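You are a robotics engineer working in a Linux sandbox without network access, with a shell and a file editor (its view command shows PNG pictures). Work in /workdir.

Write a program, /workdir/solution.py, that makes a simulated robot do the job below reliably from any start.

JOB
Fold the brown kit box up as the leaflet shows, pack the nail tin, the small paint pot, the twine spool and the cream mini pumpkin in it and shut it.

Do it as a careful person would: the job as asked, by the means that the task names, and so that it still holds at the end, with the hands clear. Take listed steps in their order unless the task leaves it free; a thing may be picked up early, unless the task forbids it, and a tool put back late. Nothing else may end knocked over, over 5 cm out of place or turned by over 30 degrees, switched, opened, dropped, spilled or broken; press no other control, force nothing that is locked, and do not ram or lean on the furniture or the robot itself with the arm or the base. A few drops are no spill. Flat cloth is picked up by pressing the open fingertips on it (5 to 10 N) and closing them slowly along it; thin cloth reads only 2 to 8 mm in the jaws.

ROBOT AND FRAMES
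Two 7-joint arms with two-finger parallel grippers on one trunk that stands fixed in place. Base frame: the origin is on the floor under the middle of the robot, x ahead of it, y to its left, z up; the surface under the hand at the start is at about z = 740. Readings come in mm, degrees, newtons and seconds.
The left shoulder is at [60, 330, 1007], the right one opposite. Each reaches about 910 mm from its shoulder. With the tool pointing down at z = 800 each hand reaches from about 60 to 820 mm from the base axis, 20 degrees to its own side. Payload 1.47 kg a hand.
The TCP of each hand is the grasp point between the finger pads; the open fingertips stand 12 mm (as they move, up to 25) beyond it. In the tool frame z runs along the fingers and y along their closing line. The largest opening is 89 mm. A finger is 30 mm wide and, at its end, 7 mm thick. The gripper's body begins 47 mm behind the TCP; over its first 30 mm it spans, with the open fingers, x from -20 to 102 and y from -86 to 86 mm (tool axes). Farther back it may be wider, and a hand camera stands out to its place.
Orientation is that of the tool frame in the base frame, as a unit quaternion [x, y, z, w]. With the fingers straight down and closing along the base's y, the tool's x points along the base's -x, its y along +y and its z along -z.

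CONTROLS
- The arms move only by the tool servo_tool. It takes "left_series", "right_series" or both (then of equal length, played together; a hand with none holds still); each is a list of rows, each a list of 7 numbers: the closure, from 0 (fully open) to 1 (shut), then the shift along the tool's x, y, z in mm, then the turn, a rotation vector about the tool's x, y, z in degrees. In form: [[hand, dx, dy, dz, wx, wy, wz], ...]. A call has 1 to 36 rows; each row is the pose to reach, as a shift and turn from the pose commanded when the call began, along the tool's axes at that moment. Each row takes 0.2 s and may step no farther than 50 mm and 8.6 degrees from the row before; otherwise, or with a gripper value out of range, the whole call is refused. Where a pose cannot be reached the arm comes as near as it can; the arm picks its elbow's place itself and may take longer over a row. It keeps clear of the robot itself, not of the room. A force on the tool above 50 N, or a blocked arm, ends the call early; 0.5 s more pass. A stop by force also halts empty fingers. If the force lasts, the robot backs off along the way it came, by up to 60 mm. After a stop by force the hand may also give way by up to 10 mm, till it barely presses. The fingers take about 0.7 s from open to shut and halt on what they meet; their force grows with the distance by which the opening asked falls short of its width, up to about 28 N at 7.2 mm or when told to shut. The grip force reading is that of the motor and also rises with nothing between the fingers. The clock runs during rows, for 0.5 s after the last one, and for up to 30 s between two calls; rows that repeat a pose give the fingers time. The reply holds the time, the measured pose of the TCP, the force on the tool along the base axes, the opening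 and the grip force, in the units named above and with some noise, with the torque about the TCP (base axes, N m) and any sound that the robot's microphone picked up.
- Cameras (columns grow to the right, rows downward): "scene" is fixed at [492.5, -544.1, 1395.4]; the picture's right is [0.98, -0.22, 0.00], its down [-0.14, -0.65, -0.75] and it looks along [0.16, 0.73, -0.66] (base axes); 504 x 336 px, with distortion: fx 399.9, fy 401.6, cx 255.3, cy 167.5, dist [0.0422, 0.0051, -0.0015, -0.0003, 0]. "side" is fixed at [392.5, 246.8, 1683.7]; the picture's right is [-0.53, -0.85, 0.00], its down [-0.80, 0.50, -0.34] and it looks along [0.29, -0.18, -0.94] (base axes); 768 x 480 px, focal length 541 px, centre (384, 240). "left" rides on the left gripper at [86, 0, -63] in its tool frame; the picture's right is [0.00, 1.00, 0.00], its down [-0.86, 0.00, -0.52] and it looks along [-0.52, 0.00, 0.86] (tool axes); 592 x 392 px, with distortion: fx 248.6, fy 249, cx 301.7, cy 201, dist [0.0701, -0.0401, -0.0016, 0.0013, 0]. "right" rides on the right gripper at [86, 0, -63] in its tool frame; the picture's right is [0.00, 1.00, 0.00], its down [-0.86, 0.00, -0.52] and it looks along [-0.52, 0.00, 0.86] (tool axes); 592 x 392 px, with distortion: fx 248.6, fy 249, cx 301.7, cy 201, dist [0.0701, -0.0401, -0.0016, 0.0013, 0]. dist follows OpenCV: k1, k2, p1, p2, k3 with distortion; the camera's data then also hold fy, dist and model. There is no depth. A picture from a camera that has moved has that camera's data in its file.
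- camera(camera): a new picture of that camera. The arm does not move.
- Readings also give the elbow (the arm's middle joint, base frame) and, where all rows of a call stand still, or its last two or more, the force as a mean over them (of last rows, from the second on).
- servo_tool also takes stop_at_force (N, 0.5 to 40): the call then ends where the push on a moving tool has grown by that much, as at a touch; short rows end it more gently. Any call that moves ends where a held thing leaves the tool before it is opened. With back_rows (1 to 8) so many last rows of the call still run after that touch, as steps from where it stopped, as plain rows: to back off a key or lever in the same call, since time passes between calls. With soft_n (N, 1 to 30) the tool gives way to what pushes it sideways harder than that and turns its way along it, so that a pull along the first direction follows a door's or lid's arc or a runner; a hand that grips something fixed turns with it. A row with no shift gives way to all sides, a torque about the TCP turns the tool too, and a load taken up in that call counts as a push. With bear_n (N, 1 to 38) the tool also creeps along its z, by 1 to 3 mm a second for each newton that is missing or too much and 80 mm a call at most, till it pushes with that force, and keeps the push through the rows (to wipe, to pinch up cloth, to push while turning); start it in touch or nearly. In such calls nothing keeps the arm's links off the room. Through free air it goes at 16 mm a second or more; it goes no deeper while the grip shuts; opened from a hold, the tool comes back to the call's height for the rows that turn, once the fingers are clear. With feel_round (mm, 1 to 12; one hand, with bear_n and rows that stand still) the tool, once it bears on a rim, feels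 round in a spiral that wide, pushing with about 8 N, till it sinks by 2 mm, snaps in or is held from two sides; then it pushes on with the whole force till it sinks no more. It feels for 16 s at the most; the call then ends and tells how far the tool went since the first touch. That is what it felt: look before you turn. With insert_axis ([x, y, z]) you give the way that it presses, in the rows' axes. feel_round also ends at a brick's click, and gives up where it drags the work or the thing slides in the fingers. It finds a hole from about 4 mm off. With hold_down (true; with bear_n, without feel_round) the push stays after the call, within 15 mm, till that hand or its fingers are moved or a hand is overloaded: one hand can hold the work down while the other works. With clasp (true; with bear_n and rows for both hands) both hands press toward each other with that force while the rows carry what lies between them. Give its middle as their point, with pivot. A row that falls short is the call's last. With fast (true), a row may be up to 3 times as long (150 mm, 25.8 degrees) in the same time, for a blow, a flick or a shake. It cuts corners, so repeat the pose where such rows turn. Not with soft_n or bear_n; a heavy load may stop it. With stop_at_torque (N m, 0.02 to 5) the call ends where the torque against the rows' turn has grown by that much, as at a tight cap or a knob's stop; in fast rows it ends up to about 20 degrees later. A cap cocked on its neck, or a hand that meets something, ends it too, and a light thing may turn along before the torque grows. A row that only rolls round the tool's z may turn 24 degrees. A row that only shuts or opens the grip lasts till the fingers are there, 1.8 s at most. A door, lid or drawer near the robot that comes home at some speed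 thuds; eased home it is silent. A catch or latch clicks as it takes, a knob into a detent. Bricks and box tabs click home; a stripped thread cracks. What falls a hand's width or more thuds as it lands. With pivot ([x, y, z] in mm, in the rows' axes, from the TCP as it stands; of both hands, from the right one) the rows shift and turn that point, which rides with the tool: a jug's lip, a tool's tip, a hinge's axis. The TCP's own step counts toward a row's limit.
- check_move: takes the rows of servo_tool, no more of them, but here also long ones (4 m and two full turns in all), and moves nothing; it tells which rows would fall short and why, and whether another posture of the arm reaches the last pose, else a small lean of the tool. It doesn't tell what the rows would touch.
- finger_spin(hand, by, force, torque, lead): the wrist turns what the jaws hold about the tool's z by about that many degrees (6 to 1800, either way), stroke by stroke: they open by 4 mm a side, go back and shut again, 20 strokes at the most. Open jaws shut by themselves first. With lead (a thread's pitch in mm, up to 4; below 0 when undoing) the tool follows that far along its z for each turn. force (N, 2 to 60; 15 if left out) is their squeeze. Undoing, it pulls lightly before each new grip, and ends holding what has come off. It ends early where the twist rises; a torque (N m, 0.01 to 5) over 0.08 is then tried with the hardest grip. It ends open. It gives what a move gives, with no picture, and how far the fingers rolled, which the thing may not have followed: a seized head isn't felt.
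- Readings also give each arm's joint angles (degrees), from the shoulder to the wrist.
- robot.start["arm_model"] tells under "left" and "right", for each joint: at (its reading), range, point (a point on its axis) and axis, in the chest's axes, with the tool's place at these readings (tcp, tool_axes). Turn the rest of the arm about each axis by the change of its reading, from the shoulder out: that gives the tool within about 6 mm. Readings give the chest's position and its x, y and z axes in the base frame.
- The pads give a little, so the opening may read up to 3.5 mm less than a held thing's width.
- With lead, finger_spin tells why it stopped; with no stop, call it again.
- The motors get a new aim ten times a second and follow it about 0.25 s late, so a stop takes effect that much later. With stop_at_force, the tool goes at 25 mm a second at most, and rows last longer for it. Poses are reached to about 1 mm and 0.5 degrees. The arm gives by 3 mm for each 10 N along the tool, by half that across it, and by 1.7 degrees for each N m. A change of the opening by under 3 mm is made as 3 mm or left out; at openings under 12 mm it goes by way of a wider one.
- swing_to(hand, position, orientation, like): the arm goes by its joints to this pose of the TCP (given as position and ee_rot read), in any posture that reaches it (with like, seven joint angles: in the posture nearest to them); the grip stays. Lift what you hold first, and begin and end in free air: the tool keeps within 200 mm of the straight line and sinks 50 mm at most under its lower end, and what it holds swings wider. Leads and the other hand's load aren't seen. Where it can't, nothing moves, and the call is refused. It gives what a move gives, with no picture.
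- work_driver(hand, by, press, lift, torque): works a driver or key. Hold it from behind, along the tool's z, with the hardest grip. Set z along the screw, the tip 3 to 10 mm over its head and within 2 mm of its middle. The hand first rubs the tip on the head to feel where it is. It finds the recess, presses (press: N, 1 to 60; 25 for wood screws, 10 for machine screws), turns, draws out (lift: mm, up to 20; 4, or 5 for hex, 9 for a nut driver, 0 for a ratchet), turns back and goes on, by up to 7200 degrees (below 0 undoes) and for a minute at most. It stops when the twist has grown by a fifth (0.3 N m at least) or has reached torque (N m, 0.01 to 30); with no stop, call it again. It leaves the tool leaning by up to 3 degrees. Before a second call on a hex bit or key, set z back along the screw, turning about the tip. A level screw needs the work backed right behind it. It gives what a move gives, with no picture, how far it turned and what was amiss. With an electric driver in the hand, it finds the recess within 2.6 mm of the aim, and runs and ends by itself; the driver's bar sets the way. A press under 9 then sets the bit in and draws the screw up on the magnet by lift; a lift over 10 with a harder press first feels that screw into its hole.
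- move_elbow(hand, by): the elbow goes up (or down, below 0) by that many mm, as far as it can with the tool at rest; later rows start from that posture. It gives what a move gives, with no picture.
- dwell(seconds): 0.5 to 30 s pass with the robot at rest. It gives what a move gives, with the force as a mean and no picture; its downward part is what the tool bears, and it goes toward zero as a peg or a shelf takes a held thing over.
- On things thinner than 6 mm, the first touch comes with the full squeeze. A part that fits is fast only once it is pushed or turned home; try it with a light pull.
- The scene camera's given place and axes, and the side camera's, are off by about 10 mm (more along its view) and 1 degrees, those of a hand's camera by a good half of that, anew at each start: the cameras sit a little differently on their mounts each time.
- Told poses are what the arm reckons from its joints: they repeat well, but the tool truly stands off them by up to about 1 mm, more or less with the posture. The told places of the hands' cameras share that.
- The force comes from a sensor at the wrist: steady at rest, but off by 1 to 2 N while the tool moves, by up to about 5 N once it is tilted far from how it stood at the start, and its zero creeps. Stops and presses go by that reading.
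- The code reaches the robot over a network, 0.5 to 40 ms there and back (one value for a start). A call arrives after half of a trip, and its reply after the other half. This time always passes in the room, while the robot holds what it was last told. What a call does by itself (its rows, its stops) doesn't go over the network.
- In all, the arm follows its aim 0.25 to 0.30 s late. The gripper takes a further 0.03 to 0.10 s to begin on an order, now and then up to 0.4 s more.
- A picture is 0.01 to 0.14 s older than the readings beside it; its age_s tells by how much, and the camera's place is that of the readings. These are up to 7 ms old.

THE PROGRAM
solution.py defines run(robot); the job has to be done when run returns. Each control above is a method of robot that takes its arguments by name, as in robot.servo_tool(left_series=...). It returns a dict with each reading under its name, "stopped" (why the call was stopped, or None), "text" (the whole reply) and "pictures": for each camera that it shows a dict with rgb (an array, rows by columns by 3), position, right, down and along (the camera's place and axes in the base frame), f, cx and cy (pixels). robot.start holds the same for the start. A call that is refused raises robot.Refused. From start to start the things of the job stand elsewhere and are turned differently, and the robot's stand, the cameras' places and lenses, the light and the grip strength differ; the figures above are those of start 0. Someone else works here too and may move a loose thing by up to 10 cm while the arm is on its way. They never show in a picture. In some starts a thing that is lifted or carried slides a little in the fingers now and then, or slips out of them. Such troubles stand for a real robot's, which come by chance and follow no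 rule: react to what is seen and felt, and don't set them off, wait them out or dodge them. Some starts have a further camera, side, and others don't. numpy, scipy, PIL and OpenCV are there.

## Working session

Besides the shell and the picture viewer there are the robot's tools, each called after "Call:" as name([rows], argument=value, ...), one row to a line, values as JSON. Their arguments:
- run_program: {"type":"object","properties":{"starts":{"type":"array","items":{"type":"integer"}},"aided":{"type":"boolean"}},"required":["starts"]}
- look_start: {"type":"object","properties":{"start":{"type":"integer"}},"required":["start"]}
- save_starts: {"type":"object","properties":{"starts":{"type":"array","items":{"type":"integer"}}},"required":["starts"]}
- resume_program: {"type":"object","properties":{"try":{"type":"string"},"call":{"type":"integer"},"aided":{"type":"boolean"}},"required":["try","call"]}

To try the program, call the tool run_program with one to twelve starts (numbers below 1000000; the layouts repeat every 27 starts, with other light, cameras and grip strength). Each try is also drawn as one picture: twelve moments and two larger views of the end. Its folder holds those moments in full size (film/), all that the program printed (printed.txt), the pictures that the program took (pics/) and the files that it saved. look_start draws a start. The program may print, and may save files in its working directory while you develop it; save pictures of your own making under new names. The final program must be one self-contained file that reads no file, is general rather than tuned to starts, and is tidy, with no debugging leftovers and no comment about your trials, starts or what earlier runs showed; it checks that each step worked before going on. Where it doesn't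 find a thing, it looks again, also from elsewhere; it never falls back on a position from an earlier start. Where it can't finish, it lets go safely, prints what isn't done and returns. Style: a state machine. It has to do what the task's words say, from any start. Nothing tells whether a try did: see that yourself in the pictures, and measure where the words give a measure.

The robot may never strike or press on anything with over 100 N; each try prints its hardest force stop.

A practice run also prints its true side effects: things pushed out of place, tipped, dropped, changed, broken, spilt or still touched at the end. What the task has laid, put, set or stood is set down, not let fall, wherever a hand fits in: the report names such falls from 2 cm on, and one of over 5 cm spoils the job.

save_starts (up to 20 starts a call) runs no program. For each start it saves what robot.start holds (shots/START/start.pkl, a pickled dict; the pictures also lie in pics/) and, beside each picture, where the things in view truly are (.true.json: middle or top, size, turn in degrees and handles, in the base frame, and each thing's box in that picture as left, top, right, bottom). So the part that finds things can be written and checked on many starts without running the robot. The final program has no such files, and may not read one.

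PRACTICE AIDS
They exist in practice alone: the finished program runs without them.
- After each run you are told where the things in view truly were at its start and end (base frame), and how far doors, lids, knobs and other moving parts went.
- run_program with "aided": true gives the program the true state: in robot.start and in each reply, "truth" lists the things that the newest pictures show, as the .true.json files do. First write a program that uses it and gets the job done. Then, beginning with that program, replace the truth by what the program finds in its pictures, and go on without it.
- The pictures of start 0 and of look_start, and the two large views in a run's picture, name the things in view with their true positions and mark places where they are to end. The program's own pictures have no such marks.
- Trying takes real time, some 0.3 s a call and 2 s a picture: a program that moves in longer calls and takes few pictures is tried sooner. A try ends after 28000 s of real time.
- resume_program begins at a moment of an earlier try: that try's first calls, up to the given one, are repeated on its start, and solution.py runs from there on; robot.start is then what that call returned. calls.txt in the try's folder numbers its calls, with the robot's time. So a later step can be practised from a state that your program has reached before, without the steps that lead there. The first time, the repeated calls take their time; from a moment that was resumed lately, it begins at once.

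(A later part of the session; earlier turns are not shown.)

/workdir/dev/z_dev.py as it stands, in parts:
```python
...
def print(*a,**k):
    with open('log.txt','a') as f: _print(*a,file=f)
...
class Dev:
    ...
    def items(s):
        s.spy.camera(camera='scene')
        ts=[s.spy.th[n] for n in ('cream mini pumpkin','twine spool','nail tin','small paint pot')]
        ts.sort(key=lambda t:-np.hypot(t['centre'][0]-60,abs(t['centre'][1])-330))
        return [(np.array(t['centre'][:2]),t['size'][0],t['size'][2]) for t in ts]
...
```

```bash
cd /workdir; cat dev/c_job.py
```

```text
# ---------------------------------------------------------------- the job

CLEAR, HIGH, FINGER = 115.0, 215.0, 8.0
INSIDE_EDGE = 46.0
SIDES = {-1: "near", 1: "far"}


class Job:
    def __init__(self, robot):
        self.robot, self.arms, self.eyes = robot, Arms(robot), Eyes(robot)
        self.box, self.angles, self.pressed = None, {}, {}
        self.fixed_cameras = []

    # ------------------------------------------------------------ small moves

    @property
    def lid_hand(self):
        return HANDS[self.box.mirror < 0]

    @property
    def front_hand(self):
        return HANDS[self.box.mirror > 0]

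    def outward(self, hand):
        """The direction along the box toward this hand's end."""
        return V if hand == self.lid_hand else -V

    def by_edge(self, inside, y):
        """The box's frame when it lies square to the table's edge, its middle this far inside it."""
        edge = self.eyes.edge
        return Frame(*edge.to_base(inside * U + y * V)[:2], edge.heading, self.box.mirror)

    def press(self, poses, force):
        """Goes down to poses that just touch, then on till each hand bears this force, straight down."""
        arms = self.arms
        arms.move_both({hand: [pose.shifted(10 * Z)] for hand, pose in poses.items()})
        free = {hand: arms.force(hand) for hand in poses}
        offsets = {hand: np.array([-0.1, 0, -0.55]) * force for hand in poses}
        for _ in range(5):
            arms.move_both({hand: [pose.shifted(offsets[hand])] for hand, pose in poses.items()}, pace=8)
            self.pressed.update(offsets)
            borne = {hand: arms.force(hand) - free[hand] for hand in poses}
            if all(f[2] > 0.85 * force and np.hypot(*f[:2]) < 0.5 + 0.07 * force for f in borne.values()):
                return
            for hand, f in borne.items():
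                offsets[hand] = offsets[hand] + np.append(0.6 * f[:2], -np.clip((force - f[2]) / 1.6, -3, 6))
        if min(f[2] for f in borne.values()) < force / 2:
            raise Trouble("nothing under the fingers to press on")

    def rise(self, *hands, height=CLEAR):
        """Eases off what the hands press on and takes them straight up."""
        paths = {}
        for hand in hands:
            eased = self.arms.aim[hand].shifted(-self.pressed.pop(hand, 0 * Z))
            tips = eased.height()
            if tips < height - 1:
                paths[hand] = [eased, eased.shifted(min(5, height - tips) * Z), eased.shifted((height - tips) * Z)]
        if paths:
            self.arms.move_both(paths)

    def travel(self, hand, pose):
        """Goes through free air. Where the hand has far to turn it swings by the joints, high above everything."""
        if np.linalg.norm(self.arms.aim[hand].spin(pose)) > 100 or self.arms.twisted(hand):
            self.rise(hand, height=HIGH)
            self.arms.swing(hand, pose.shifted(max(HIGH - pose.height(), 0) * Z))
        self.arms.move(hand, pose)

    def park(self, hand):
        self.rise(hand, height=140)
        self.travel(hand, Frame(430, SHOULDERS[hand][1], 0).pose(HIGH * Z, -Z, U, OPEN))

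    def holding_pose(self, frame, hand, u, away):
        out = self.outward(hand)
        return frame.pose(u * U + away * out + 6.5 * Z, leaning(out, 30), U)

    def hold_down(self, hand, u=0.0, away=32.0):
        """Holds the box's bottom down with shut fingers that lean out of the other hand's way."""
        pose = self.holding_pose(self.box, hand, u, away)
        self.travel(hand, pose.shifted(CLEAR * Z))
        self.press({hand: pose}, 25)

    # ------------------------------------------------------------ looking

    def survey(self):
        """Finds the flat blank and the table's edge, and learns from them how the cameras really sit."""
        arms, eyes = self.arms, self.eyes
        views = [eyes.view(camera, picture) for camera, picture in self.robot.start["pictures"].items()]
        rough = eyes.rough_blank(views)
        middle = Frame(540, np.clip(rough.to_base(69 * V)[1], -90, 170) if rough else 50, 0)
        ends = {"left": V, "right": -V}
        for hand, out in ends.items():
            arms.swing(hand, middle.pose(170 * out + 210 * Z, -Z, out, OPEN))
        views += [eyes.view(hand) for hand in HANDS]
        arms.move_both({hand: [middle.pose(50 * U + 140 * out + 210 * Z, leaning(out, 20), U, OPEN)]
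                        for hand, out in ends.items()})
        views += [eyes.view(hand) for hand in HANDS]
        rough = eyes.rough_blank(views)
        close = [view for view in views if view.camera in HANDS]
        eyes.edge = eyes.find_edge(close)
        self.box, _, met = eyes.fit(views, rough, {}, calibrate=eyes.cameras, reaches=(30, 20, 12, 7, 4))
        eyes.edge = eyes.find_edge(close)
        self.fixed_cameras = [view.camera for view, share in zip(views, met) if view.camera not in HANDS and share > 0.4]
        self.dev.compare('survey', met)  #dev

    def looking_pose(self, hand):
        out = self.outward(hand)
        return self.box.pose(40 * U + 30 * V + 150 * out + 180 * Z, leaning(out, 20), U, OPEN)

    def look(self, *creases, back_off=True):
        """Measures the box's place and these creases."""
        arms, eyes = self.arms, self.eyes
        if back_off:
            self.rise(*HANDS)
            arms.move_both({hand: [self.looking_pose(hand)] for hand in HANDS})
        views = [eyes.view(camera) for camera in (*HANDS, *self.fixed_cameras)]
        self.dev.before(creases)  #dev
        self.box, self.angles, met = eyes.fit(views, self.box, self.angles, creases)
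        self.dev.compare('look', met)  #dev

    # ------------------------------------------------------------ the blank to the table's edge

    def drag(self, goal):
        """Slides the flat blank to another place with a hand on its front wall and one on its back wall."""
        arms, start = self.arms, self.box
        poses = {hand: self.holding_pose(start, hand, 0, 108) for hand in HANDS}
        arms.move_both({hand: [pose.shifted(CLEAR * Z)] for hand, pose in poses.items()})
        self.press(poses, 10)
        count = max(np.linalg.norm(goal.origin - start.origin) / 14, abs(goal.heading - start.heading) / 4)
        frames = [Frame(*(start.origin + part * (goal.origin - start.origin))[:2],
                        start.heading + part * (goal.heading - start.heading), start.mirror)
                  for part in steps(0, 1, 1 / max(count, 1))]
        arms.move_both({hand: [self.holding_pose(frame, hand, 0, 108).shifted(self.pressed[hand]) for frame in frames]
                        for hand in HANDS})
        self.box = goal

    def lay_out(self):
        goal = self.by_edge(85, -65 * self.box.mirror)
        for _ in range(3):
            self.drag(goal)
            self.look()
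            if np.linalg.norm(self.box.origin - goal.origin) < 12 and abs(self.box.heading - goal.heading) < 3.5:
                return

    # ------------------------------------------------------------ sides and ears

    def under_edge(self, hinge, out, length, angle, lean, camera, width=OPEN, bite=13.0):
        """The pose in which the outer pad bears a panel that stands at this angle: on its edge, later on its face."""
        along = out * cosd(angle) + Z * sind(angle)
        edge = hinge + Z * CARD / 2 + length * along + CARD / 2 * (out * sind(angle) - Z * cosd(angle))
        slope = along if angle > 90 - lean else -leaning(out, lean)
        return self.box.pose(edge - bite * slope, leaning(out, lean), camera, width, out)

    def near_side(self):
        arms, hand = self.arms, self.front_hand

        def bearing(angle):
            return self.under_edge(-SIDE_HINGE * U - 45 * V, -U, 48.5, angle, 28, -V, bite=15)

        self.hold_down(self.lid_hand, 20)
        below = bearing(0).shifted(-13 * Z)
        above = below.shifted(-70 * below.axes[:, 2])
        self.travel(hand, above.shifted(60 * Z))
        arms.move(hand, above, below, *[bearing(angle) for angle in steps(0, 143, 9)])
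        arms.wait(4)
        arms.move(hand, *[bearing(angle) for angle in steps(143, 62, 12)])
        self.angles["near side"] = 77
        self.look("near side")

    def side_grip(self, frame, sign, angle, tilt=0.0, width=0.0):
        """A pose on the near (-1) or far (1) side at its angle, with the blank tipped over the table's edge."""
        tip = turn(V, -tilt)
        along = sign * U * cosd(angle) + Z * sind(angle)
        point = (INSIDE_EDGE + sign * SIDE_HINGE) * U - sign * 50 * V + Z * CARD / 2 + 21 * along
        return frame.pose(tip @ point - INSIDE_EDGE * U, -tip @ along, -sign * V, width)

    def far_side(self):
        arms, holder, hand = self.arms, self.lid_hand, self.front_hand
        angle, goal = self.angles["near side"], self.by_edge(INSIDE_EDGE, self.box.origin[1])
        grip = self.side_grip(self.box, -1, angle, width=30)
        astride = self.side_grip(goal, 1, 47, 17, OPEN)
        self.travel(hand, astride.shifted(50 * Z + 8 * goal.axes[:, 0]))
        self.travel(holder, grip.shifted(-90 * grip.axes[:, 2]))
        arms.move(holder, grip)
        arms.move(holder, self.side_grip(self.box, -1, angle))
        arms.move(holder, self.side_grip(goal, -1, angle), self.side_grip(goal, -1, angle, 17), pace=15)
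        self.box = goal
        arms.move(hand, astride.shifted(8 * goal.axes[:, 0]), astride)
        arms.move(hand, self.side_grip(goal, 1, 47, 17))
        free = self.side_grip(goal, -1, angle, 17, 36)
        arms.move(holder, free)
        arms.move(holder, free.shifted(-60 * free.axes[:, 2]), free.shifted(-90 * free.axes[:, 2] + goal.axes @ (130 * V + 50 * Z)))
        arms.move(hand, *[self.side_grip(goal, 1, angle) for angle in steps(64, 136, 7)])
        arms.wait(2)
        arms.move(hand, *[self.side_grip(goal, 1, angle) for angle in steps(129, 84, 7)])
        arms.jaws(hand, 30)
        self.angles["far side"] = 77
        self.look("near side", "far side")

    def fold_ear(self, hand, sign, fold=146):
        """Takes an ear between the fingers and turns it about its crease."""
        arms, out, side = self.arms, self.outward(hand), self.angles[SIDES[sign] + " side"]

        def on_ear(angle, width, tilt=88.0):
            up = sign * U * cosd(tilt) + Z * sind(tilt)
            along = out * cosd(angle) + (Z * cosd(tilt) - sign * U * sind(tilt)) * sind(angle)
            point = sign * SIDE_HINGE * U + EAR_HINGE * out + 26 * up + 41 * along
            return self.box.pose(point, -up, -sign * along, width)

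        first = on_ear(0, 34, side)
        self.travel(hand, first.shifted(-65 * first.axes[:, 2]))
        arms.move(hand, first)
        arms.move(hand, on_ear(0, 0, side))
        arms.move(hand, *[on_ear(angle, 0) for angle in steps(0, fold, 7)])
        arms.wait(3)
        arms.move(hand, *[on_ear(angle, 0) for angle in steps(fold, fold - 49, 7)], on_ear(fold - 56, 0, side))
        arms.jaws(hand, 30)
        self.rise(hand, height=90)

    def fold_ears(self):
        for end, hand, holder in (("front", self.front_hand, self.lid_hand), ("back", self.lid_hand, self.front_hand)):
            self.hold_down(holder, 15, 48)
            for sign, side in SIDES.items():
                self.fold_ear(hand, sign)
                self.angles[f"{side} {end} ear"] = 83
            self.look("near side", "far side")

    # ------------------------------------------------------------ the front wall

    def front_wall(self):
        arms, hand = self.arms, self.front_hand

        def bearing(angle):
            across = np.interp(angle, [20, 60], [-70, -20])
            return self.under_edge(-END_HINGE * V + across * U, -V, 102, angle, 40, U, 40, 15)

        self.hold_down(self.lid_hand, 0, 42)
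        below = bearing(0).shifted(-8 * Z)
        above = below.shifted(-60 * below.axes[:, 2])
        self.travel(hand, above.shifted(50 * Z))
        arms.move(hand, above, below)
        arms.move(hand, *[bearing(angle) for angle in steps(0, 92, 7)])
        arms.wait(2)
        arms.move(hand, *[bearing(angle) for angle in steps(92, 40, 13)])
        arms.move(hand, bearing(40).shifted(-50 * bearing(40).axes[:, 2]))
        self.angles["front wall"] = 46
        self.look("near side", "far side", "front wall")

    def hold_sides(self):
        """Lays the open fingers across both back ears and presses them down, which stands both sides upright."""
        arms, hand, along = self.arms, self.lid_hand, leaning(V, 80)

        def on_ears(height, width):
            return self.box.pose(84 * V + (height + 15) * Z + 22 * along, along, Z, width)

        self.travel(hand, on_ears(CLEAR, OPEN))
        arms.move(hand, on_ears(66, OPEN))
        arms.move(hand, on_ears(50, OPEN), pace=5)
        arms.move(hand, on_ears(42, 80), pace=2)
        arms.jaws(hand, OPEN)
        arms.bear(hand, 24)
        self.angles.update({"near side": 92, "far side": 92})
        self.look("near side", "far side", "front wall", back_off=False)

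    def behind_wall(self, angle):
        """The pose in which the back of the shut fingers bears the front wall at this angle."""
        pose = self.under_edge(-END_HINGE * V + 15 * U, -V, 102, angle, 40, U, 0, 15)
        return pose.shifted(self.box.axes @ (-7 * (V * cosd(40) + Z * sind(40))))

    def roll_pose(self, roll):
        """The leading fingertip on the inner wall, rolled over by this angle; the other finger backs the front wall."""
        def direction(angle):
            return V * sind(angle) + Z * cosd(angle)

        reach = np.interp(roll, [0, 60, 90, 120, 180], [38, 46, 42, 37, 40])
        point = (-END_HINGE * V + (CARD / 2 + WALL) * Z + 6.7 * direction(min(0.85 * roll, 88))
                 + reach * direction(roll) + CARD / 2 * direction(roll - 90) - V * np.interp(roll, [50, 80], [7, 0]))
        lean = np.interp(roll, [90, 120, 150, 170], [40, 27, 10, 0])
        backing = -END_HINGE - np.interp(roll, [100, 150], [4, 1.5])
        width = (point[1] - backing) / cosd(lean) if roll > 85 else 66
        return self.box.pose(point + 15 * U, leaning(-V, lean), U, width, V)

    def roll_in(self):
        arms, hand, presser = self.arms, self.front_hand, self.lid_hand
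        self.hold_sides()
        first = self.angles["front wall"] - 24
        arms.move(hand, self.behind_wall(first).shifted(self.box.axes @ (-45 * V + 55 * Z)), self.behind_wall(first))
        arms.move(hand, *[self.behind_wall(wall) for wall in steps(first, 80, 10)], self.roll_pose(0))
        arms.move(hand, *[self.roll_pose(roll) for roll in steps(0, 180, 4)])
        arms.jaws(hand, 0)
        self.dev.angles('shut', presser)  #dev
        arms.ease(presser)
        self.rise(presser, height=125)
        top = self.box.pose(-40 * U - 82 * V + 59 * Z, leaning((-0.7, 0.7, 0), 45), U + V)
        self.travel(presser, top.shifted(self.box.axes @ (-20 * U + 110 * V + 65 * Z)))
        arms.move(presser, top.shifted(self.box.axes @ (-20 * U + 70 * V + 40 * Z)), top.shifted(15 * Z))
        self.press({presser: top}, 24)
        self.dev.angles('pressed')  #dev
        clicks = arms.clicks
        arms.jaws(hand, 22)
        self.dev.angles(f'clicks {arms.clicks}')  #dev
        for _ in range(4):
            if arms.clicks >= clicks + 2 or arms.force(presser)[2] > 38:
                break
            arms.move(presser, arms.aim[presser].shifted(-2.5 * Z))
            self.pressed[presser] -= 2.5 * Z
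            self.dev.angles(f'clicks {arms.clicks} {arms.force(presser)}')  #dev
        self.rise(presser)
        arms.move(presser, arms.aim[presser].shifted(self.box.axes @ (110 * V + 40 * Z)))
        self.travel(presser, self.looking_pose(presser))
        self.angles.update({"near side": 89, "far side": 89, "front wall": 90, "wall top": 83, "inner wall": 97})
        self.look()

    # ------------------------------------------------------------ back wall and lid

    def wall_grip(self, frame, width=0.0):
        return frame.pose(10 * U - 78.3 * V + 20 * Z, leaning(U, 22), U, width)

    def behind(self, hinge, out, length, angle, lean, camera, bite=13.0):
        """The pose in which the shut fingers bear a panel from behind: on its edge at first, later on its face."""
        along, face = out * cosd(angle) + Z * sind(angle), out * sind(angle) - Z * cosd(angle)
        edge = hinge + length * along + CARD / 2 * face
        axis, back = leaning(out, lean), Z * sind(lean) - out * cosd(lean)
        if angle < 90 - lean:
            point = edge + bite * axis - FINGER * back
        else:
            point = edge - bite * along + FINGER * abs(back @ face) * face
        return self.box.pose(point, axis, camera)

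    def tuck_ear(self, sign, fold=160):
        """Sweeps a back ear well past its place with the back of the shut fingers, so that it stays inside."""
        arms, hand = self.arms, self.lid_hand

        def behind(angle, gap=0.0):
            along, face = V * cosd(angle) - sign * U * sind(angle), V * sind(angle) + sign * U * cosd(angle)
            point = sign * SIDE_HINGE * U + EAR_HINGE * V + 24 * Z + 30 * along + (9 + gap) * face
            return self.box.pose(point, -Z, -sign * along, 0)

        first = behind(70, 14)
        self.travel(hand, first.shifted(65 * Z))
        arms.move(hand, first, *[behind(angle) for angle in steps(70, fold, 7)])
        self.dev.angles('ear')  #dev
        arms.wait(2)
        arms.move(hand, behind(fold - 25), behind(fold - 50).shifted(25 * Z), behind(fold - 60).shifted(65 * Z))
        self.angles[SIDES[sign] + " back ear"] = 95

    def back_wall(self):
        arms, hand, holder = self.arms, self.lid_hand, self.front_hand

        def behind(angle):
            pose = self.under_edge(END_HINGE * V - 98 * U, V, 194, angle, 40, U, 0, np.interp(angle, [0, 60], [15, 28]))
            return pose.shifted(self.box.axes @ (7 * (V * cosd(40) - Z * sind(40))))

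        grip = self.wall_grip(self.box, 30)
        arms.move(holder, grip.shifted(-70 * grip.axes[:, 2]), grip)
        arms.jaws(holder, 0)
        for sign in SIDES:
            self.tuck_ear(sign)
        below = behind(0).shifted(-6 * Z)
        above = below.shifted(-60 * below.axes[:, 2])
        self.travel(hand, above.shifted(80 * Z))
        arms.move(hand, above, below)
        arms.move(hand, *[behind(angle) for angle in steps(0, 102, 6)])
        self.dev.angles('back')  #dev
        arms.move(hand, *[behind(angle) for angle in steps(102, 25, 9)])
        arms.move(hand, behind(25).shifted(-70 * behind(25).axes[:, 2]))
        arms.move(hand, self.box.pose(40 * U + 300 * V + 230 * Z, leaning(V, 20), U, OPEN))
        goal = self.by_edge(max(95, 505 - self.eyes.edge.origin[0]), self.box.origin[1])
        arms.move(holder, self.wall_grip(goal).shifted(Z), pace=12)
        self.box = goal
        self.angles["back wall"] = 33
        self.look("back wall", "lid", back_off=False)

    def lid_axes(self, back, lid=0.0):
        """The lid's hinge, the direction along the lid and that of its inner face."""
        hinge = END_HINGE * V + Z * CARD / 2 + WALL * (V * cosd(back) + Z * sind(back))
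        return hinge, V * cosd(back + lid) + Z * sind(back + lid), Z * cosd(back + lid) - V * sind(back + lid)

    def fold_lid_part(self, part):
        """Takes the near wing (-1), the far wing (1) or the flap (0) between the fingers and turns it over."""
        arms, hand, back = self.arms, self.lid_hand, self.angles["back wall"]

        def on_part(back, angle, width):
            hinge, along, face = self.lid_axes(back)
            panel = (part * U if part else along) * cosd(angle) + face * sind(angle)
            if part:
                return self.box.pose(hinge + 82 * part * U + 110 * along + 22 * panel, -panel * sind(30) - along * cosd(30), panel, width)
            return self.box.pose(hinge + 153 * along + 18 * panel, -panel, U, width)

        low, fold = (back, 127) if part else (4, 140)
        astride = on_part(back, 25, OPEN)
        self.travel(hand, astride.shifted(-45 * astride.axes[:, 2] + 40 * Z))
        arms.move(hand, astride.shifted(-45 * astride.axes[:, 2]), astride, on_part(back, 25, 45), on_part(back, 25, 0), on_part(back, 25, 0))
        arms.move(hand, *[on_part(back + min(1.5 * share, 1) * (low - back), 25 + (fold - 25) * share, 0) for share in steps(0, 1, 0.06)])
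        self.dev.angles('lid part')  #dev
        arms.wait(3)
        released = on_part(back if part else 12, 0.6 * fold, 50)
        arms.move(hand, *[on_part(back if part else 8, angle, 0) for angle in steps(fold, 0.6 * fold, 7)], released, released.shifted(-50 * released.axes[:, 2] + 20 * Z))

    def lid_parts(self):
        for part in (-1, 1, 0):
            self.fold_lid_part(part)
        self.arms.jaws(self.front_hand, 30)
        self.angles.update({"near wing": 72, "far wing": 72, "flap": 80, "back wall": 11, "lid": 0})
        self.look("back wall", "near wing", "far wing", "flap")

    # ------------------------------------------------------------ packing

    def overview(self):
        """Pictures of the table from straight above, and from the fixed cameras."""
        poses = {hand: Frame(640, 0.55 * SHOULDERS[hand][1], 0).pose(235 * Z, leaning(-U, 28), U, OPEN) for hand in HANDS}
        for hand, pose in poses.items():
            self.rise(hand, height=160)
            self.travel(hand, pose)
        return [self.eyes.view(camera) for camera in (*HANDS, *self.fixed_cameras)]

    def plan_grasp(self, place, across, obstacles):
        """The hand, its heading and its tilt that reach a thing and keep the fingers clear of (x, y, radius) obstacles."""
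        plans = []
        for hand, shoulder in SHOULDERS.items():
            away = place - shoulder
            for offset in range(-75, 76, 15):
                spot = Frame(*place, np.degrees(np.arctan2(away[1], away[0])) + offset)
                tilts = [tilt for tilt in range(0, 45, 2) if np.linalg.norm(away - WRIST * sind(tilt) * spot.axes[:2, 0]) < REACH]
                fingers = spot.to_base([(u, side * (across / 2 + 18), 0) for u in (-12, 0, 12) for side in (-1, 1)])[:, :2]
                room = min([np.linalg.norm(fingers - (x, y), axis=1).min() - radius for x, y, radius in obstacles], default=99)
                if tilts:
                    cost = tilts[0] + 0.1 * abs(offset) + 0.01 * np.linalg.norm(away) + 4 * max(18 - room, 0)
                    plans.append((cost, hand, spot.heading, tilts[0]))
        if not plans:
            raise Trouble("the thing is out of reach")
        return min(plans)[1:]

    def holding(self, frame, foot, toward, tilt, across, width):
        """The pose that holds a thing standing at this point, low enough for the pads to lie on its widest part."""
        along, upward = leaning(toward, tilt), leaning(toward, tilt + 90)
        raised = max(3.5 + 15 * sind(tilt) - 15 + 9 * cosd(tilt), 0) / max(sind(tilt), 0.1)
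        return frame.pose(foot + 15 * Z + 9 * along + raised * upward, along, -toward, across).opened(width)

    # ------------------------------------------------------------ shutting

    def raise_lid(self):
        arms, hand, holder = self.arms, self.lid_hand, self.front_hand
        grip = self.box.pose(-SIDE_HINGE * U - 28 * V + 32 * Z, leaning(-V, 35), -V, 28)
        self.travel(holder, grip.shifted(80 * Z))
        arms.move(holder, grip.shifted(30 * Z), grip, pace=20)
        arms.jaws(holder, 0)

        def raising(angle):
            return self.behind(END_HINGE * V + 1.5 * Z, V, 201, angle, 40, U, np.interp(angle, [10, 60], [13, 28]))

        def lowering(angle):
            return self.behind(END_HINGE * V + 49.5 * Z, V, 153, angle, 40, U, 28)

        below = raising(5.5)
        above = below.shifted(30 * V @ self.box.axes.T)
        self.travel(hand, above.shifted(130 * Z))
        arms.move(hand, above, below)
        arms.move(hand, *[raising(angle) for angle in steps(6, 98, 6)], *[lowering(angle) for angle in steps(103, 128, 4)])
        arms.wait(3)
        self.dev.angles('raised')  #dev
        arms.jaws(holder, 28)
        arms.move(holder, grip.shifted(-70 * grip.axes[:, 2]))

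    def lid_rim(self, gape, part):
        """The crease of the near wing (-1), far wing (1) or flap (0): a point on it, the way out, the lid's normal."""
        along, face = Z * sind(gape) - V * cosd(gape), Z * cosd(gape) + V * sind(gape)
        hinge = END_HINGE * V + (WALL + CARD / 2) * Z
        return (hinge + 82 * part * U + 112 * along, part * U, face) if part else (hinge + 153 * along, along, face)

    def astride(self, gape, part, push):
        """One finger holds the lid at this gape, the other stands this far outside a wing's or the flap's crease."""
        rim, out, face = self.lid_rim(gape, part)
        lean, inset = (33, 46) if part else (28, 43)
        return self.box.pose(rim - inset * out + CARD / 2 * face, -face * cosd(lean) - out * sind(lean),
                             np.cross(U, face) if part else U, (inset + push) / cosd(lean), -out)

    def beside_wing(self, gape, push):
        rim, out, face = self.lid_rim(gape, 1)
        return self.box.pose(rim + (push + 14) * out - 25 * face, leaning(V, 42) * cosd(20) - U * sind(20), U)

    def tuck_wings(self):
        arms, far, near = self.arms, self.lid_hand, self.front_hand
        lift, outside = self.box.axes @ self.lid_rim(50, 1)[2], -self.box.axes[:, 0]
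        first = self.astride(50, -1, 26)
        arms.move(near, arms.aim[near].shifted(110 * outside + 70 * Z), first.shifted(65 * lift + 75 * outside))
        self.dev.angles('by')  #dev
        arms.move(near, first.shifted(30 * lift + 12 * outside), first.shifted(12 * lift), first, pace=20)
        self.dev.angles('near')  #dev
        beside = self.beside_wing(50, 26)
        arms.move(far, arms.aim[far].shifted(20 * lift), beside.shifted(55 * lift), beside)
        stages = ([(50, push) for push in steps(22, -6, 4)] + [(gape, -6) for gape in steps(50, 21, 3)]
                  + [(21, push) for push in steps(-2, 14, 4)])
        arms.move_both({near: [self.astride(gape, -1, push) for gape, push in stages],
                        far: [self.beside_wing(gape, push) for gape, push in stages]}, pace=8)
        self.dev.angles('wings')  #dev

    def tuck_flap(self):
        arms, hand, fence = self.arms, self.front_hand, self.lid_hand
        behind = self.box.pose((END_HINGE + CARD / 2) * V + 24 * Z, leaning(V, 36), U, 84, V)
        arms.move(fence, arms.aim[fence].shifted(70 * Z), behind.shifted(self.box.axes @ (15 * V + 90 * Z)), behind.shifted(self.box.axes @ (12 * V + 15 * Z)))
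        arms.move(fence, behind, pace=8)
        arms.move(hand, arms.aim[hand].shifted(75 * Z))
        first = self.astride(21, 0, 30)
        self.travel(hand, first.shifted(65 * Z))
        arms.move(hand, first.shifted(20 * Z), first, pace=12)
        self.dev.angles('front')  #dev
        arms.move(hand, *[self.astride(21, 0, push) for push in (*steps(26, -7, 4), -7)],
                  *[self.astride(gape, 0, -7) for gape in steps(21, 10, 2)])
        self.dev.angles('flap in')  #dev
        arms.move(hand, *[self.astride(10, 0, push) for push in steps(0, 34, 9)],
                  *[self.astride(gape, 0, 34) for gape in steps(10, -2, 2)])
        arms.wait(3)
        self.angles.update({"near wing": 88, "far wing": 88, "flap": 89, "back wall": 90, "lid": 90})
        self.look("lid")

    def shut(self):
        self.raise_lid()
        self.tuck_wings()
        self.tuck_flap()
```

```bash
cd /workdir; cat dev/z_dev.py; cat dev/off.py; cat dev/v.py; cat dev/lg.sh; cat dev/state.py
```

```text
# ---------------------------------------------------------------- dev harness
import pickle, sys
np.set_printoptions(precision=1, suppress=True, linewidth=200)
SHORT={'near side':'sN','far side':'sF','near front ear':'feN','far front ear':'feF','near back ear':'beN','far back ear':'beF','front wall':'front','wall top':'top','inner wall':'inner','back wall':'back','lid':'lid','near wing':'wN','far wing':'wF','flap':'flap'}
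_print=print
def print(*a,**k):
    with open('log.txt','a') as f: _print(*a,file=f)
def trial(robot,names,truth=True,restore=None):
    j=Job(Spy(robot)); d=Dev(j,truth=truth)
    if restore: d.restore(restore)
    try:
        for n in names.split(): getattr(j,n)()
    except Exception as e:
        import traceback; print('!! FAILED',' '.join(f'{f.name}:{f.lineno}' for f in traceback.extract_tb(e.__traceback__)[1:]),repr(e)[:200])
        _print('failed',repr(e)[:100])
    return j
class Spy:
    """robot proxy: keeps the truth and the pictures"""
    def __init__(s,robot): s.r=robot; s.start=robot.start; s.Refused=robot.Refused; s.th={}; s.pics=[]; s.t=0; s.n=0; s.take(robot.start); s.dev=None
    def take(s,rep):
        s.t=rep.get('time',s.t); t=rep.get('truth')
        if t:
            if isinstance(t,dict): t=t.get('things',t)
            for x in t: s.th[x['name'].replace('brown kit box','').strip() or 'box']=dict(x,seen=s.t)
        for c,p in (rep.get('pictures') or {}).items(): s.pics.append((c,p))
    def __getattr__(s,name):
        def call(**kw):
            s.n+=1
            try: rep=getattr(s.r,name)(**kw)
            except s.Refused as e: print('!! refused',name,str(e)[:200]); raise
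            s.take(rep)
            ex=[l[:200] for l in rep['text'].split('\n') if name!='camera' and not l.startswith(('left_','right_','time','chest')) and 'joints allow' not in l and 'stops so far' not in l and 'as was asked' not in l]
            f=sys._getframe(1)
            while f.f_code.co_name in ('move_both','move','jaws','wait','swing','travel'): f=f.f_back
            if ex: print(f'!! {s.t:.0f} {f.f_code.co_name}:{f.f_lineno}',' / '.join(ex))
            if name!='camera' and s.dev and s.dev.job.box:
                s.dev.job.arms.reading=rep
                open('moves.txt','a').write(f'{s.n} {f.f_code.co_name}:{f.f_lineno} {name[:5]} '+s.dev.state()+'\n')
            return rep
        return call
class Dev:
    def __init__(s,job,truth=False):
        s.job=job; s.spy=job.robot; s.spy.dev=s; job.dev=s; s.k=0; s.use=truth; s.prior=None; s.aided=bool(s.spy.th); s.snaps=True
        for h in HANDS:
            if job.arms.aim[h].width<2.5: job.arms.aim[h].width=0.
    def true(s):
        th=s.spy.th; b=th['box']; yaw=b['yaw']; m=1 if cosd(yaw)>0 else -1
        f=Frame(b['centre'][0],b['centre'][1],(yaw if m>0 else yaw%360-180),m); ang={}; fresh=[]
        for n,x in th.items():
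            if 'now' in x:
                n=n.replace('lid wing','wing').replace('lid flap','flap').replace('left','near' if m>0 else 'far').replace('right','far' if m>0 else 'near')
                if n in SHORT:
                    ang[n]=x['now']
                    if x['seen']>s.spy.t-.3: fresh.append(n)
        return f,ang,fresh
    def line(s):
        f,ang,fresh=s.true(); B=s.job.box
        return f"d{B.from_base(f.origin)[:2]} {f.heading-B.heading:.1f} t{s.spy.th['box'].get('tilt','')} "+' '.join(f"{SHORT[n]}={ang[n]:.0f}" for n in SHORT if n in fresh and abs(ang[n])>.5)
    def angles(s,tag,*cams):
        if not (s.aided and s.snaps): return
        for c in cams or ('side' if 'side' in s.job.eyes.cameras else 'scene',): s.spy.camera(camera=c)
        print(f'  {s.spy.t:.0f}s #{s.spy.n} {tag}:',s.line())
    def before(s,creases): s.prior=(vars(s.job.box).copy(),dict(s.job.angles),creases)
    def compare(s,tag,met):
        j=s.job; s.k+=1
        cr=s.prior[2] if s.prior else ()
        print(f'{s.spy.t:.0f}s #{s.spy.n} {tag}{s.k} {j.box.origin[:2]} {j.box.heading:.1f} met{np.round(np.array(met)*100).astype(int)}',' '.join(f'{SHORT[n]}={j.angles[n]:.0f}' for n in cr),'| '+s.line() if s.aided else '', f'edge {j.eyes.edge.origin[0]:.1f} {j.eyes.edge.heading:.2f}' if tag=='survey' else '')
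        T=s.true() if s.aided else None
        pickle.dump(dict(tag=tag,call=s.spy.n,pics=s.spy.pics[-(8 if tag=='survey' else 2+len(j.fixed_cameras)):],prior=s.prior,errors=j.eyes.errors,balance=j.eyes.balance,edge=vars(j.eyes.edge),box=vars(j.box),angles=j.angles,fixed=j.fixed_cameras,true=T and (vars(T[0]),T[1]),th=s.spy.th),open(f'look{s.k:02d}.pkl','wb'))
        if s.use and s.aided and tag!='survey':
            f,ang,_=T
            if np.linalg.norm(f.origin-j.box.origin)>3 or abs(f.heading-j.box.heading)>1.5: j.box=f; print('  (truth used)')
            for n in cr:
                if n in ang and abs(ang[n]-j.angles[n])>4: j.angles[n]=ang[n]
    def items(s):
        s.spy.camera(camera='scene')
        ts=[s.spy.th[n] for n in ('cream mini pumpkin','twine spool','nail tin','small paint pot')]
        ts.sort(key=lambda t:-np.hypot(t['centre'][0]-60,abs(t['centre'][1])-330))
        return [(np.array(t['centre'][:2]),t['size'][0],t['size'][2]) for t in ts]
    def state(s):
        a=s.job.arms; B=s.job.box; o=f"{a.reading['time']:.1f}"
        for n,h in (('F',s.job.front_hand),('L',s.job.lid_hand)):
            m=a.measured(h); o+=f" |{n} {B.from_base(m.position+m.axes[:,2]*fingertip(m.width))} F{a.force(h)@B.axes} w{m.width:.1f} q{np.array(a.reading[h+'_joint angles']).round().astype(int)}"
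        return o
    def restore(s,path):
        d=pickle.loads(path); j=s.job
        def fr(v): return Frame(*v['origin'][:2],v['heading'],v['mirror'])
        j.box=fr(d['box']); j.angles=d['angles']; j.eyes.errors=d['errors']; j.eyes.balance=d['balance']; j.eyes.edge=fr(d['edge']); j.fixed_cameras=d['fixed']; j.eyes.cameras=list(d['errors'])
import sys; sys.path.insert(0,'/workdir/dev')
import pickle,json,glob,time
exec(open('/workdir/dev/a_base.py').read()); exec(open('/workdir/dev/b_eyes.py').read())
np.set_printoptions(precision=1,suppress=True,linewidth=200)
def truth(s):
    th={}
    for f in glob.glob(f'/workdir/shots/{s}/pics/*.true.json'):
        for t in json.load(open(f))['things']: th[t['name'].replace('brown kit box','').strip() or 'box']=t
    return th
def start(s): return pickle.load(open(f'/workdir/shots/{s}/start.pkl','rb'))
class Fake:
    def __init__(s,st): s.start=st
def tframe(b):
    yaw=b['yaw']; m=1 if cosd(yaw)>0 else -1
    return Frame(b['centre'][0],b['centre'][1],(yaw if m>0 else yaw%360-180),m)
def draw(e,v,f,ang,k=2,reach=5):
    im=cv2.resize(v.rgb.clip(0,255).astype(np.uint8)[...,::-1],None,fx=k,fy=k,interpolation=cv2.INTER_CUBIC).copy()
    pl=fold_up(f,ang)
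    for n,(M,t) in pl.items():
        for p in v.project(RIMS[n][0]@M.T+t): cv2.circle(im,tuple(((p+.5)*k).astype(int)),1,(255,0,0),-1)
    for m in e.outline(v,pl,reach)[0]:
        for p in m[3]: cv2.circle(im,tuple(((p+.5)*k).astype(int)),1,(0,0,255),-1)
    return im
import cv2,glob,sys,numpy as np
# v.py pattern scale [ncols]: newest run's pictures matching pattern
run=sorted(glob.glob('/workdir/runs/*'))[-1] if len(sys.argv)<5 else glob.glob('/workdir/runs/'+sys.argv[4]+'*')[0]
fs=sorted(sum([glob.glob(f'{run}/pics/*{p}.png') for p in sys.argv[1].split(',')],[])); k=float(sys.argv[2]); n=int(sys.argv[3]) if len(sys.argv)>3 else 2
ims=[cv2.resize(cv2.imread(f),(int(592*k),int(392*k)),interpolation=cv2.INTER_CUBIC) for f in fs]
for im,f in zip(ims,fs): cv2.putText(im,f.split('/')[-1],(5,18),0,.6,(0,0,255),2)
ims+=[ims[0]*0]*(-len(ims)%n)
cv2.imwrite('/workdir/pics/a.png',np.vstack([np.hstack(ims[i:i+n]) for i in range(0,len(ims),n)])); print(run,[f.split('/')[-1] for f in fs])
#!/bin/bash
# lg.sh RUN [grep pattern] [starts]
for d in /workdir/runs/$1_start${3:-*}; do echo "== ${d##*_}"; grep -E "${2:-.}" $d/log.txt | sed -E 's/the force on the tool passed its limit at//; s/\(the readings.*//; s/ (fe|be)[NF]=-?[12]\b//g; s/ (top|inner|back|lid)=-?1\b//g; s/ t0//; s/  +/ /g' | cut -c1-175; done
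# state.py RUNDIR_GLOB CALL -> prints a python literal with the state at the last look before CALL
import sys,glob,pickle
d=glob.glob(f'/workdir/runs/{sys.argv[1]}')[0]; c=int(sys.argv[2])
best=None
for f in sorted(glob.glob(d+'/look*.pkl')):
    x=pickle.load(open(f,'rb'))
    if x['call']<=c: best=x
print('STATE='+repr(pickle.dumps({k:best[k] for k in ('box','angles','errors','balance','edge','fixed')})))
```

```bash
cd /workdir; cat > /tmp/a.py <<'EOF'
exec(open('/workdir/dev/off.py').read())
ims=[]
for s in (12,28,29,34,40,48,49,52):
    D=pickle.load(open(f'runs/060_start{s}/items.pkl','rb'))
    print(s,[ (d['tag'],[c for c,_ in d['pics']]) for d in D['data']][:6], D['fixed'])
    for d in D['data']:
        if d['tag']=='over' and s in (12,28,40,49):
            ims.append(np.hstack([cv2.resize(p['rgb'][...,::-1],(592,392)) for c,p in d['pics'] if c in('left','right','side')]))
print(D['data'][0]['th'].keys()); print(D['data'][0]['th']['nail tin'],D['data'][0]['th']['cream mini pumpkin'])
cv2.imwrite('pics/a.png',np.vstack(ims))
EOF
python3 /tmp/a.py
```

```text
12 [('start', ['scene', 'right', 'left', 'side']), ('over', ['left', 'right', 'scene', 'side']), ('nail tin:150', ['left']), ('nail tin:90', ['left']), ('nail tin:40', ['left']), ('small paint pot:150', ['left'])] ['scene', 'side']
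28 [('start', ['scene', 'right', 'left', 'side']), ('over', ['left', 'right', 'scene', 'side']), ('nail tin:150', ['left']), ('nail tin:90', ['left']), ('nail tin:40', ['left']), ('small paint pot:150', ['left'])] ['scene', 'side']
29 [('start', ['scene', 'right', 'left', 'side']), ('over', ['left', 'right', 'scene', 'side']), ('nail tin:150', ['left']), ('nail tin:90', ['left']), ('nail tin:40', ['left']), ('small paint pot:150', ['left'])] ['scene', 'side']
34 [('start', ['scene', 'right', 'left', 'side']), ('over', ['left', 'right', 'scene', 'side']), ('nail tin:150', ['left']), ('nail tin:90', ['left']), ('nail tin:40', ['left']), ('small paint pot:150', ['left'])] ['scene', 'side']
40 [('start', ['scene', 'right', 'left', 'side']), ('over', ['left', 'right', 'scene', 'side']), ('nail tin:150', ['left']), ('nail tin:90', ['left']), ('nail tin:40', ['left']), ('small paint pot:150', ['left'])] ['scene', 'side']
48 [('start', ['scene', 'right', 'left', 'side']), ('over', ['left', 'right', 'scene', 'side']), ('nail tin:150', ['left']), ('nail tin:90', ['left']), ('nail tin:40', ['left']), ('small paint pot:150', ['left'])] ['scene', 'side']
49 [('start', ['scene', 'right', 'left', 'side']), ('over', ['left', 'right', 'scene', 'side']), ('nail tin:150', ['left']), ('nail tin:90', ['left']), ('nail tin:40', ['left']), ('small paint pot:150', ['left'])] ['scene', 'side']
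52 [('start', ['scene', 'right', 'left', 'side']), ('over', ['left', 'right', 'scene', 'side']), ('nail tin:150', ['left']), ('nail tin:90', ['left']), ('nail tin:40', ['left']), ('small paint pot:150', ['left'])] ['scene', 'side']
dict_keys(['nail tin', 'small paint pot', 'twine spool', 'cream mini pumpkin'])
{'name': 'nail tin', 'centre': [775.0, 431.0, 753.0], 'size': [50.0, 50.0, 26.0], 'yaw': -168.0, 'tilt': 0, 'foot_top_z': [740.0, 766.0], 'seen': 16.0} {'name': 'cream mini pumpkin', 'centre': [783.0, 38.0, 758.0], 'size': [46.0, 44.0, 37.0], 'yaw': 161.0, 'tilt': 0, 'foot_top_z': [740.0, 777.0], 'seen': 16.0}
```

View /workdir/pics/a.png

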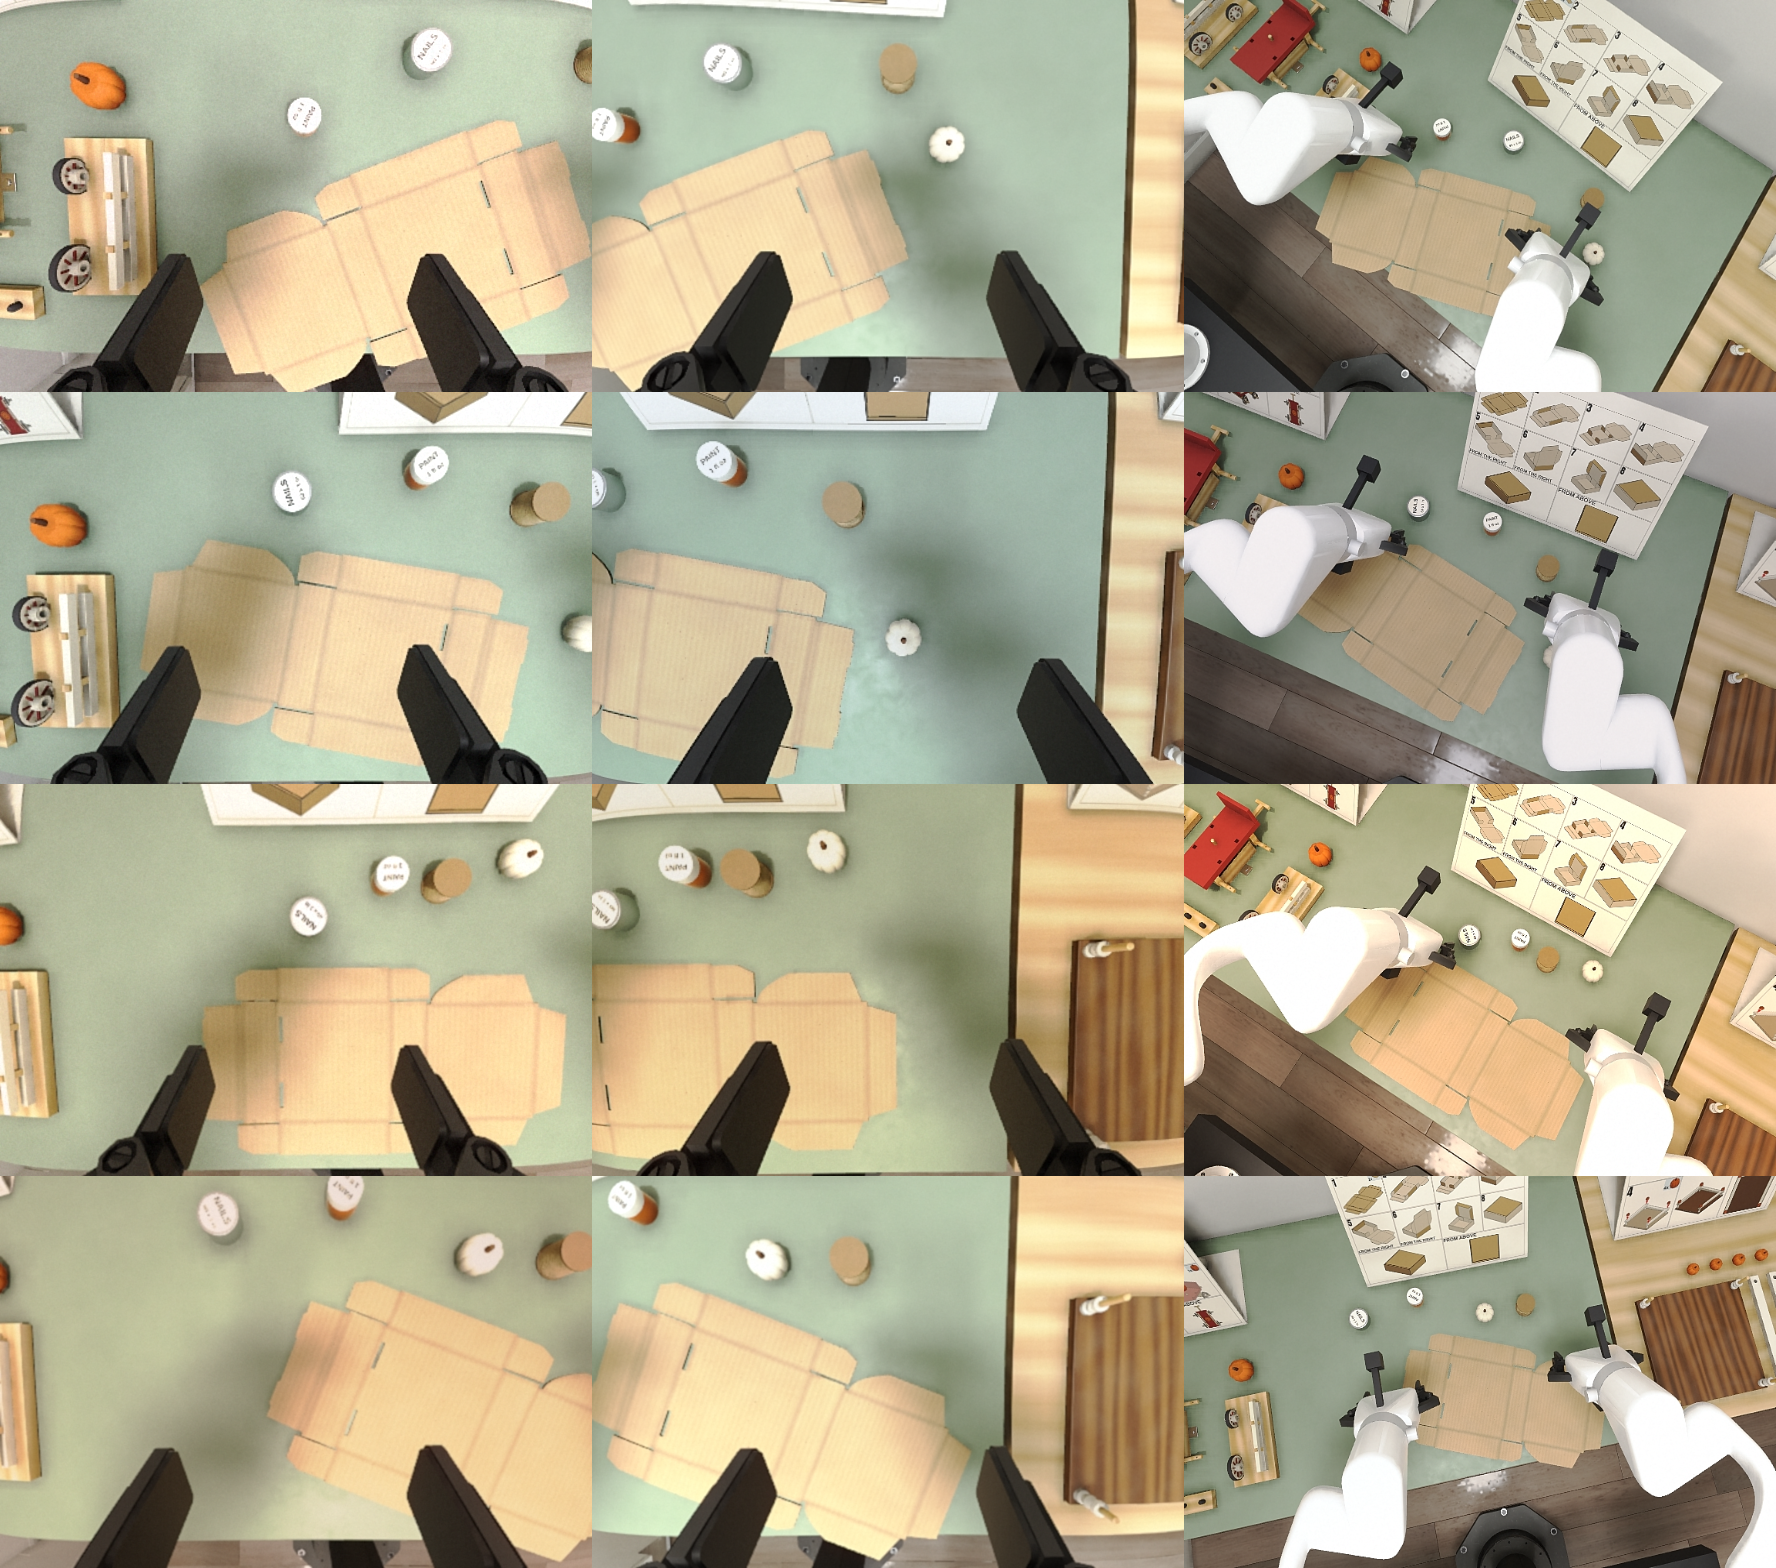

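```bash
cd /workdir; cat > /tmp/a.py <<'EOF'
exec(open('/workdir/dev/off.py').read())
rows=[]
for s in (12,29,34,40,48,52):
    D=pickle.load(open(f'runs/060_start{s}/items.pkl','rb'))
    ims=[]
    for n in ('nail tin','small paint pot','twine spool','cream mini pumpkin'):
      for lv in (90,40):
        for d in D['data']:
            if d['tag']==f'{n}:{lv}':
                c,p=d['pics'][0]; ims.append(cv2.resize(p['rgb'][20:300,160:440,::-1],(220,220)))
    rows.append(np.hstack(ims))
cv2.imwrite('pics/a.png',np.vstack(rows))
EOF
python3 /tmp/a.py
```

```text
(no output)
```

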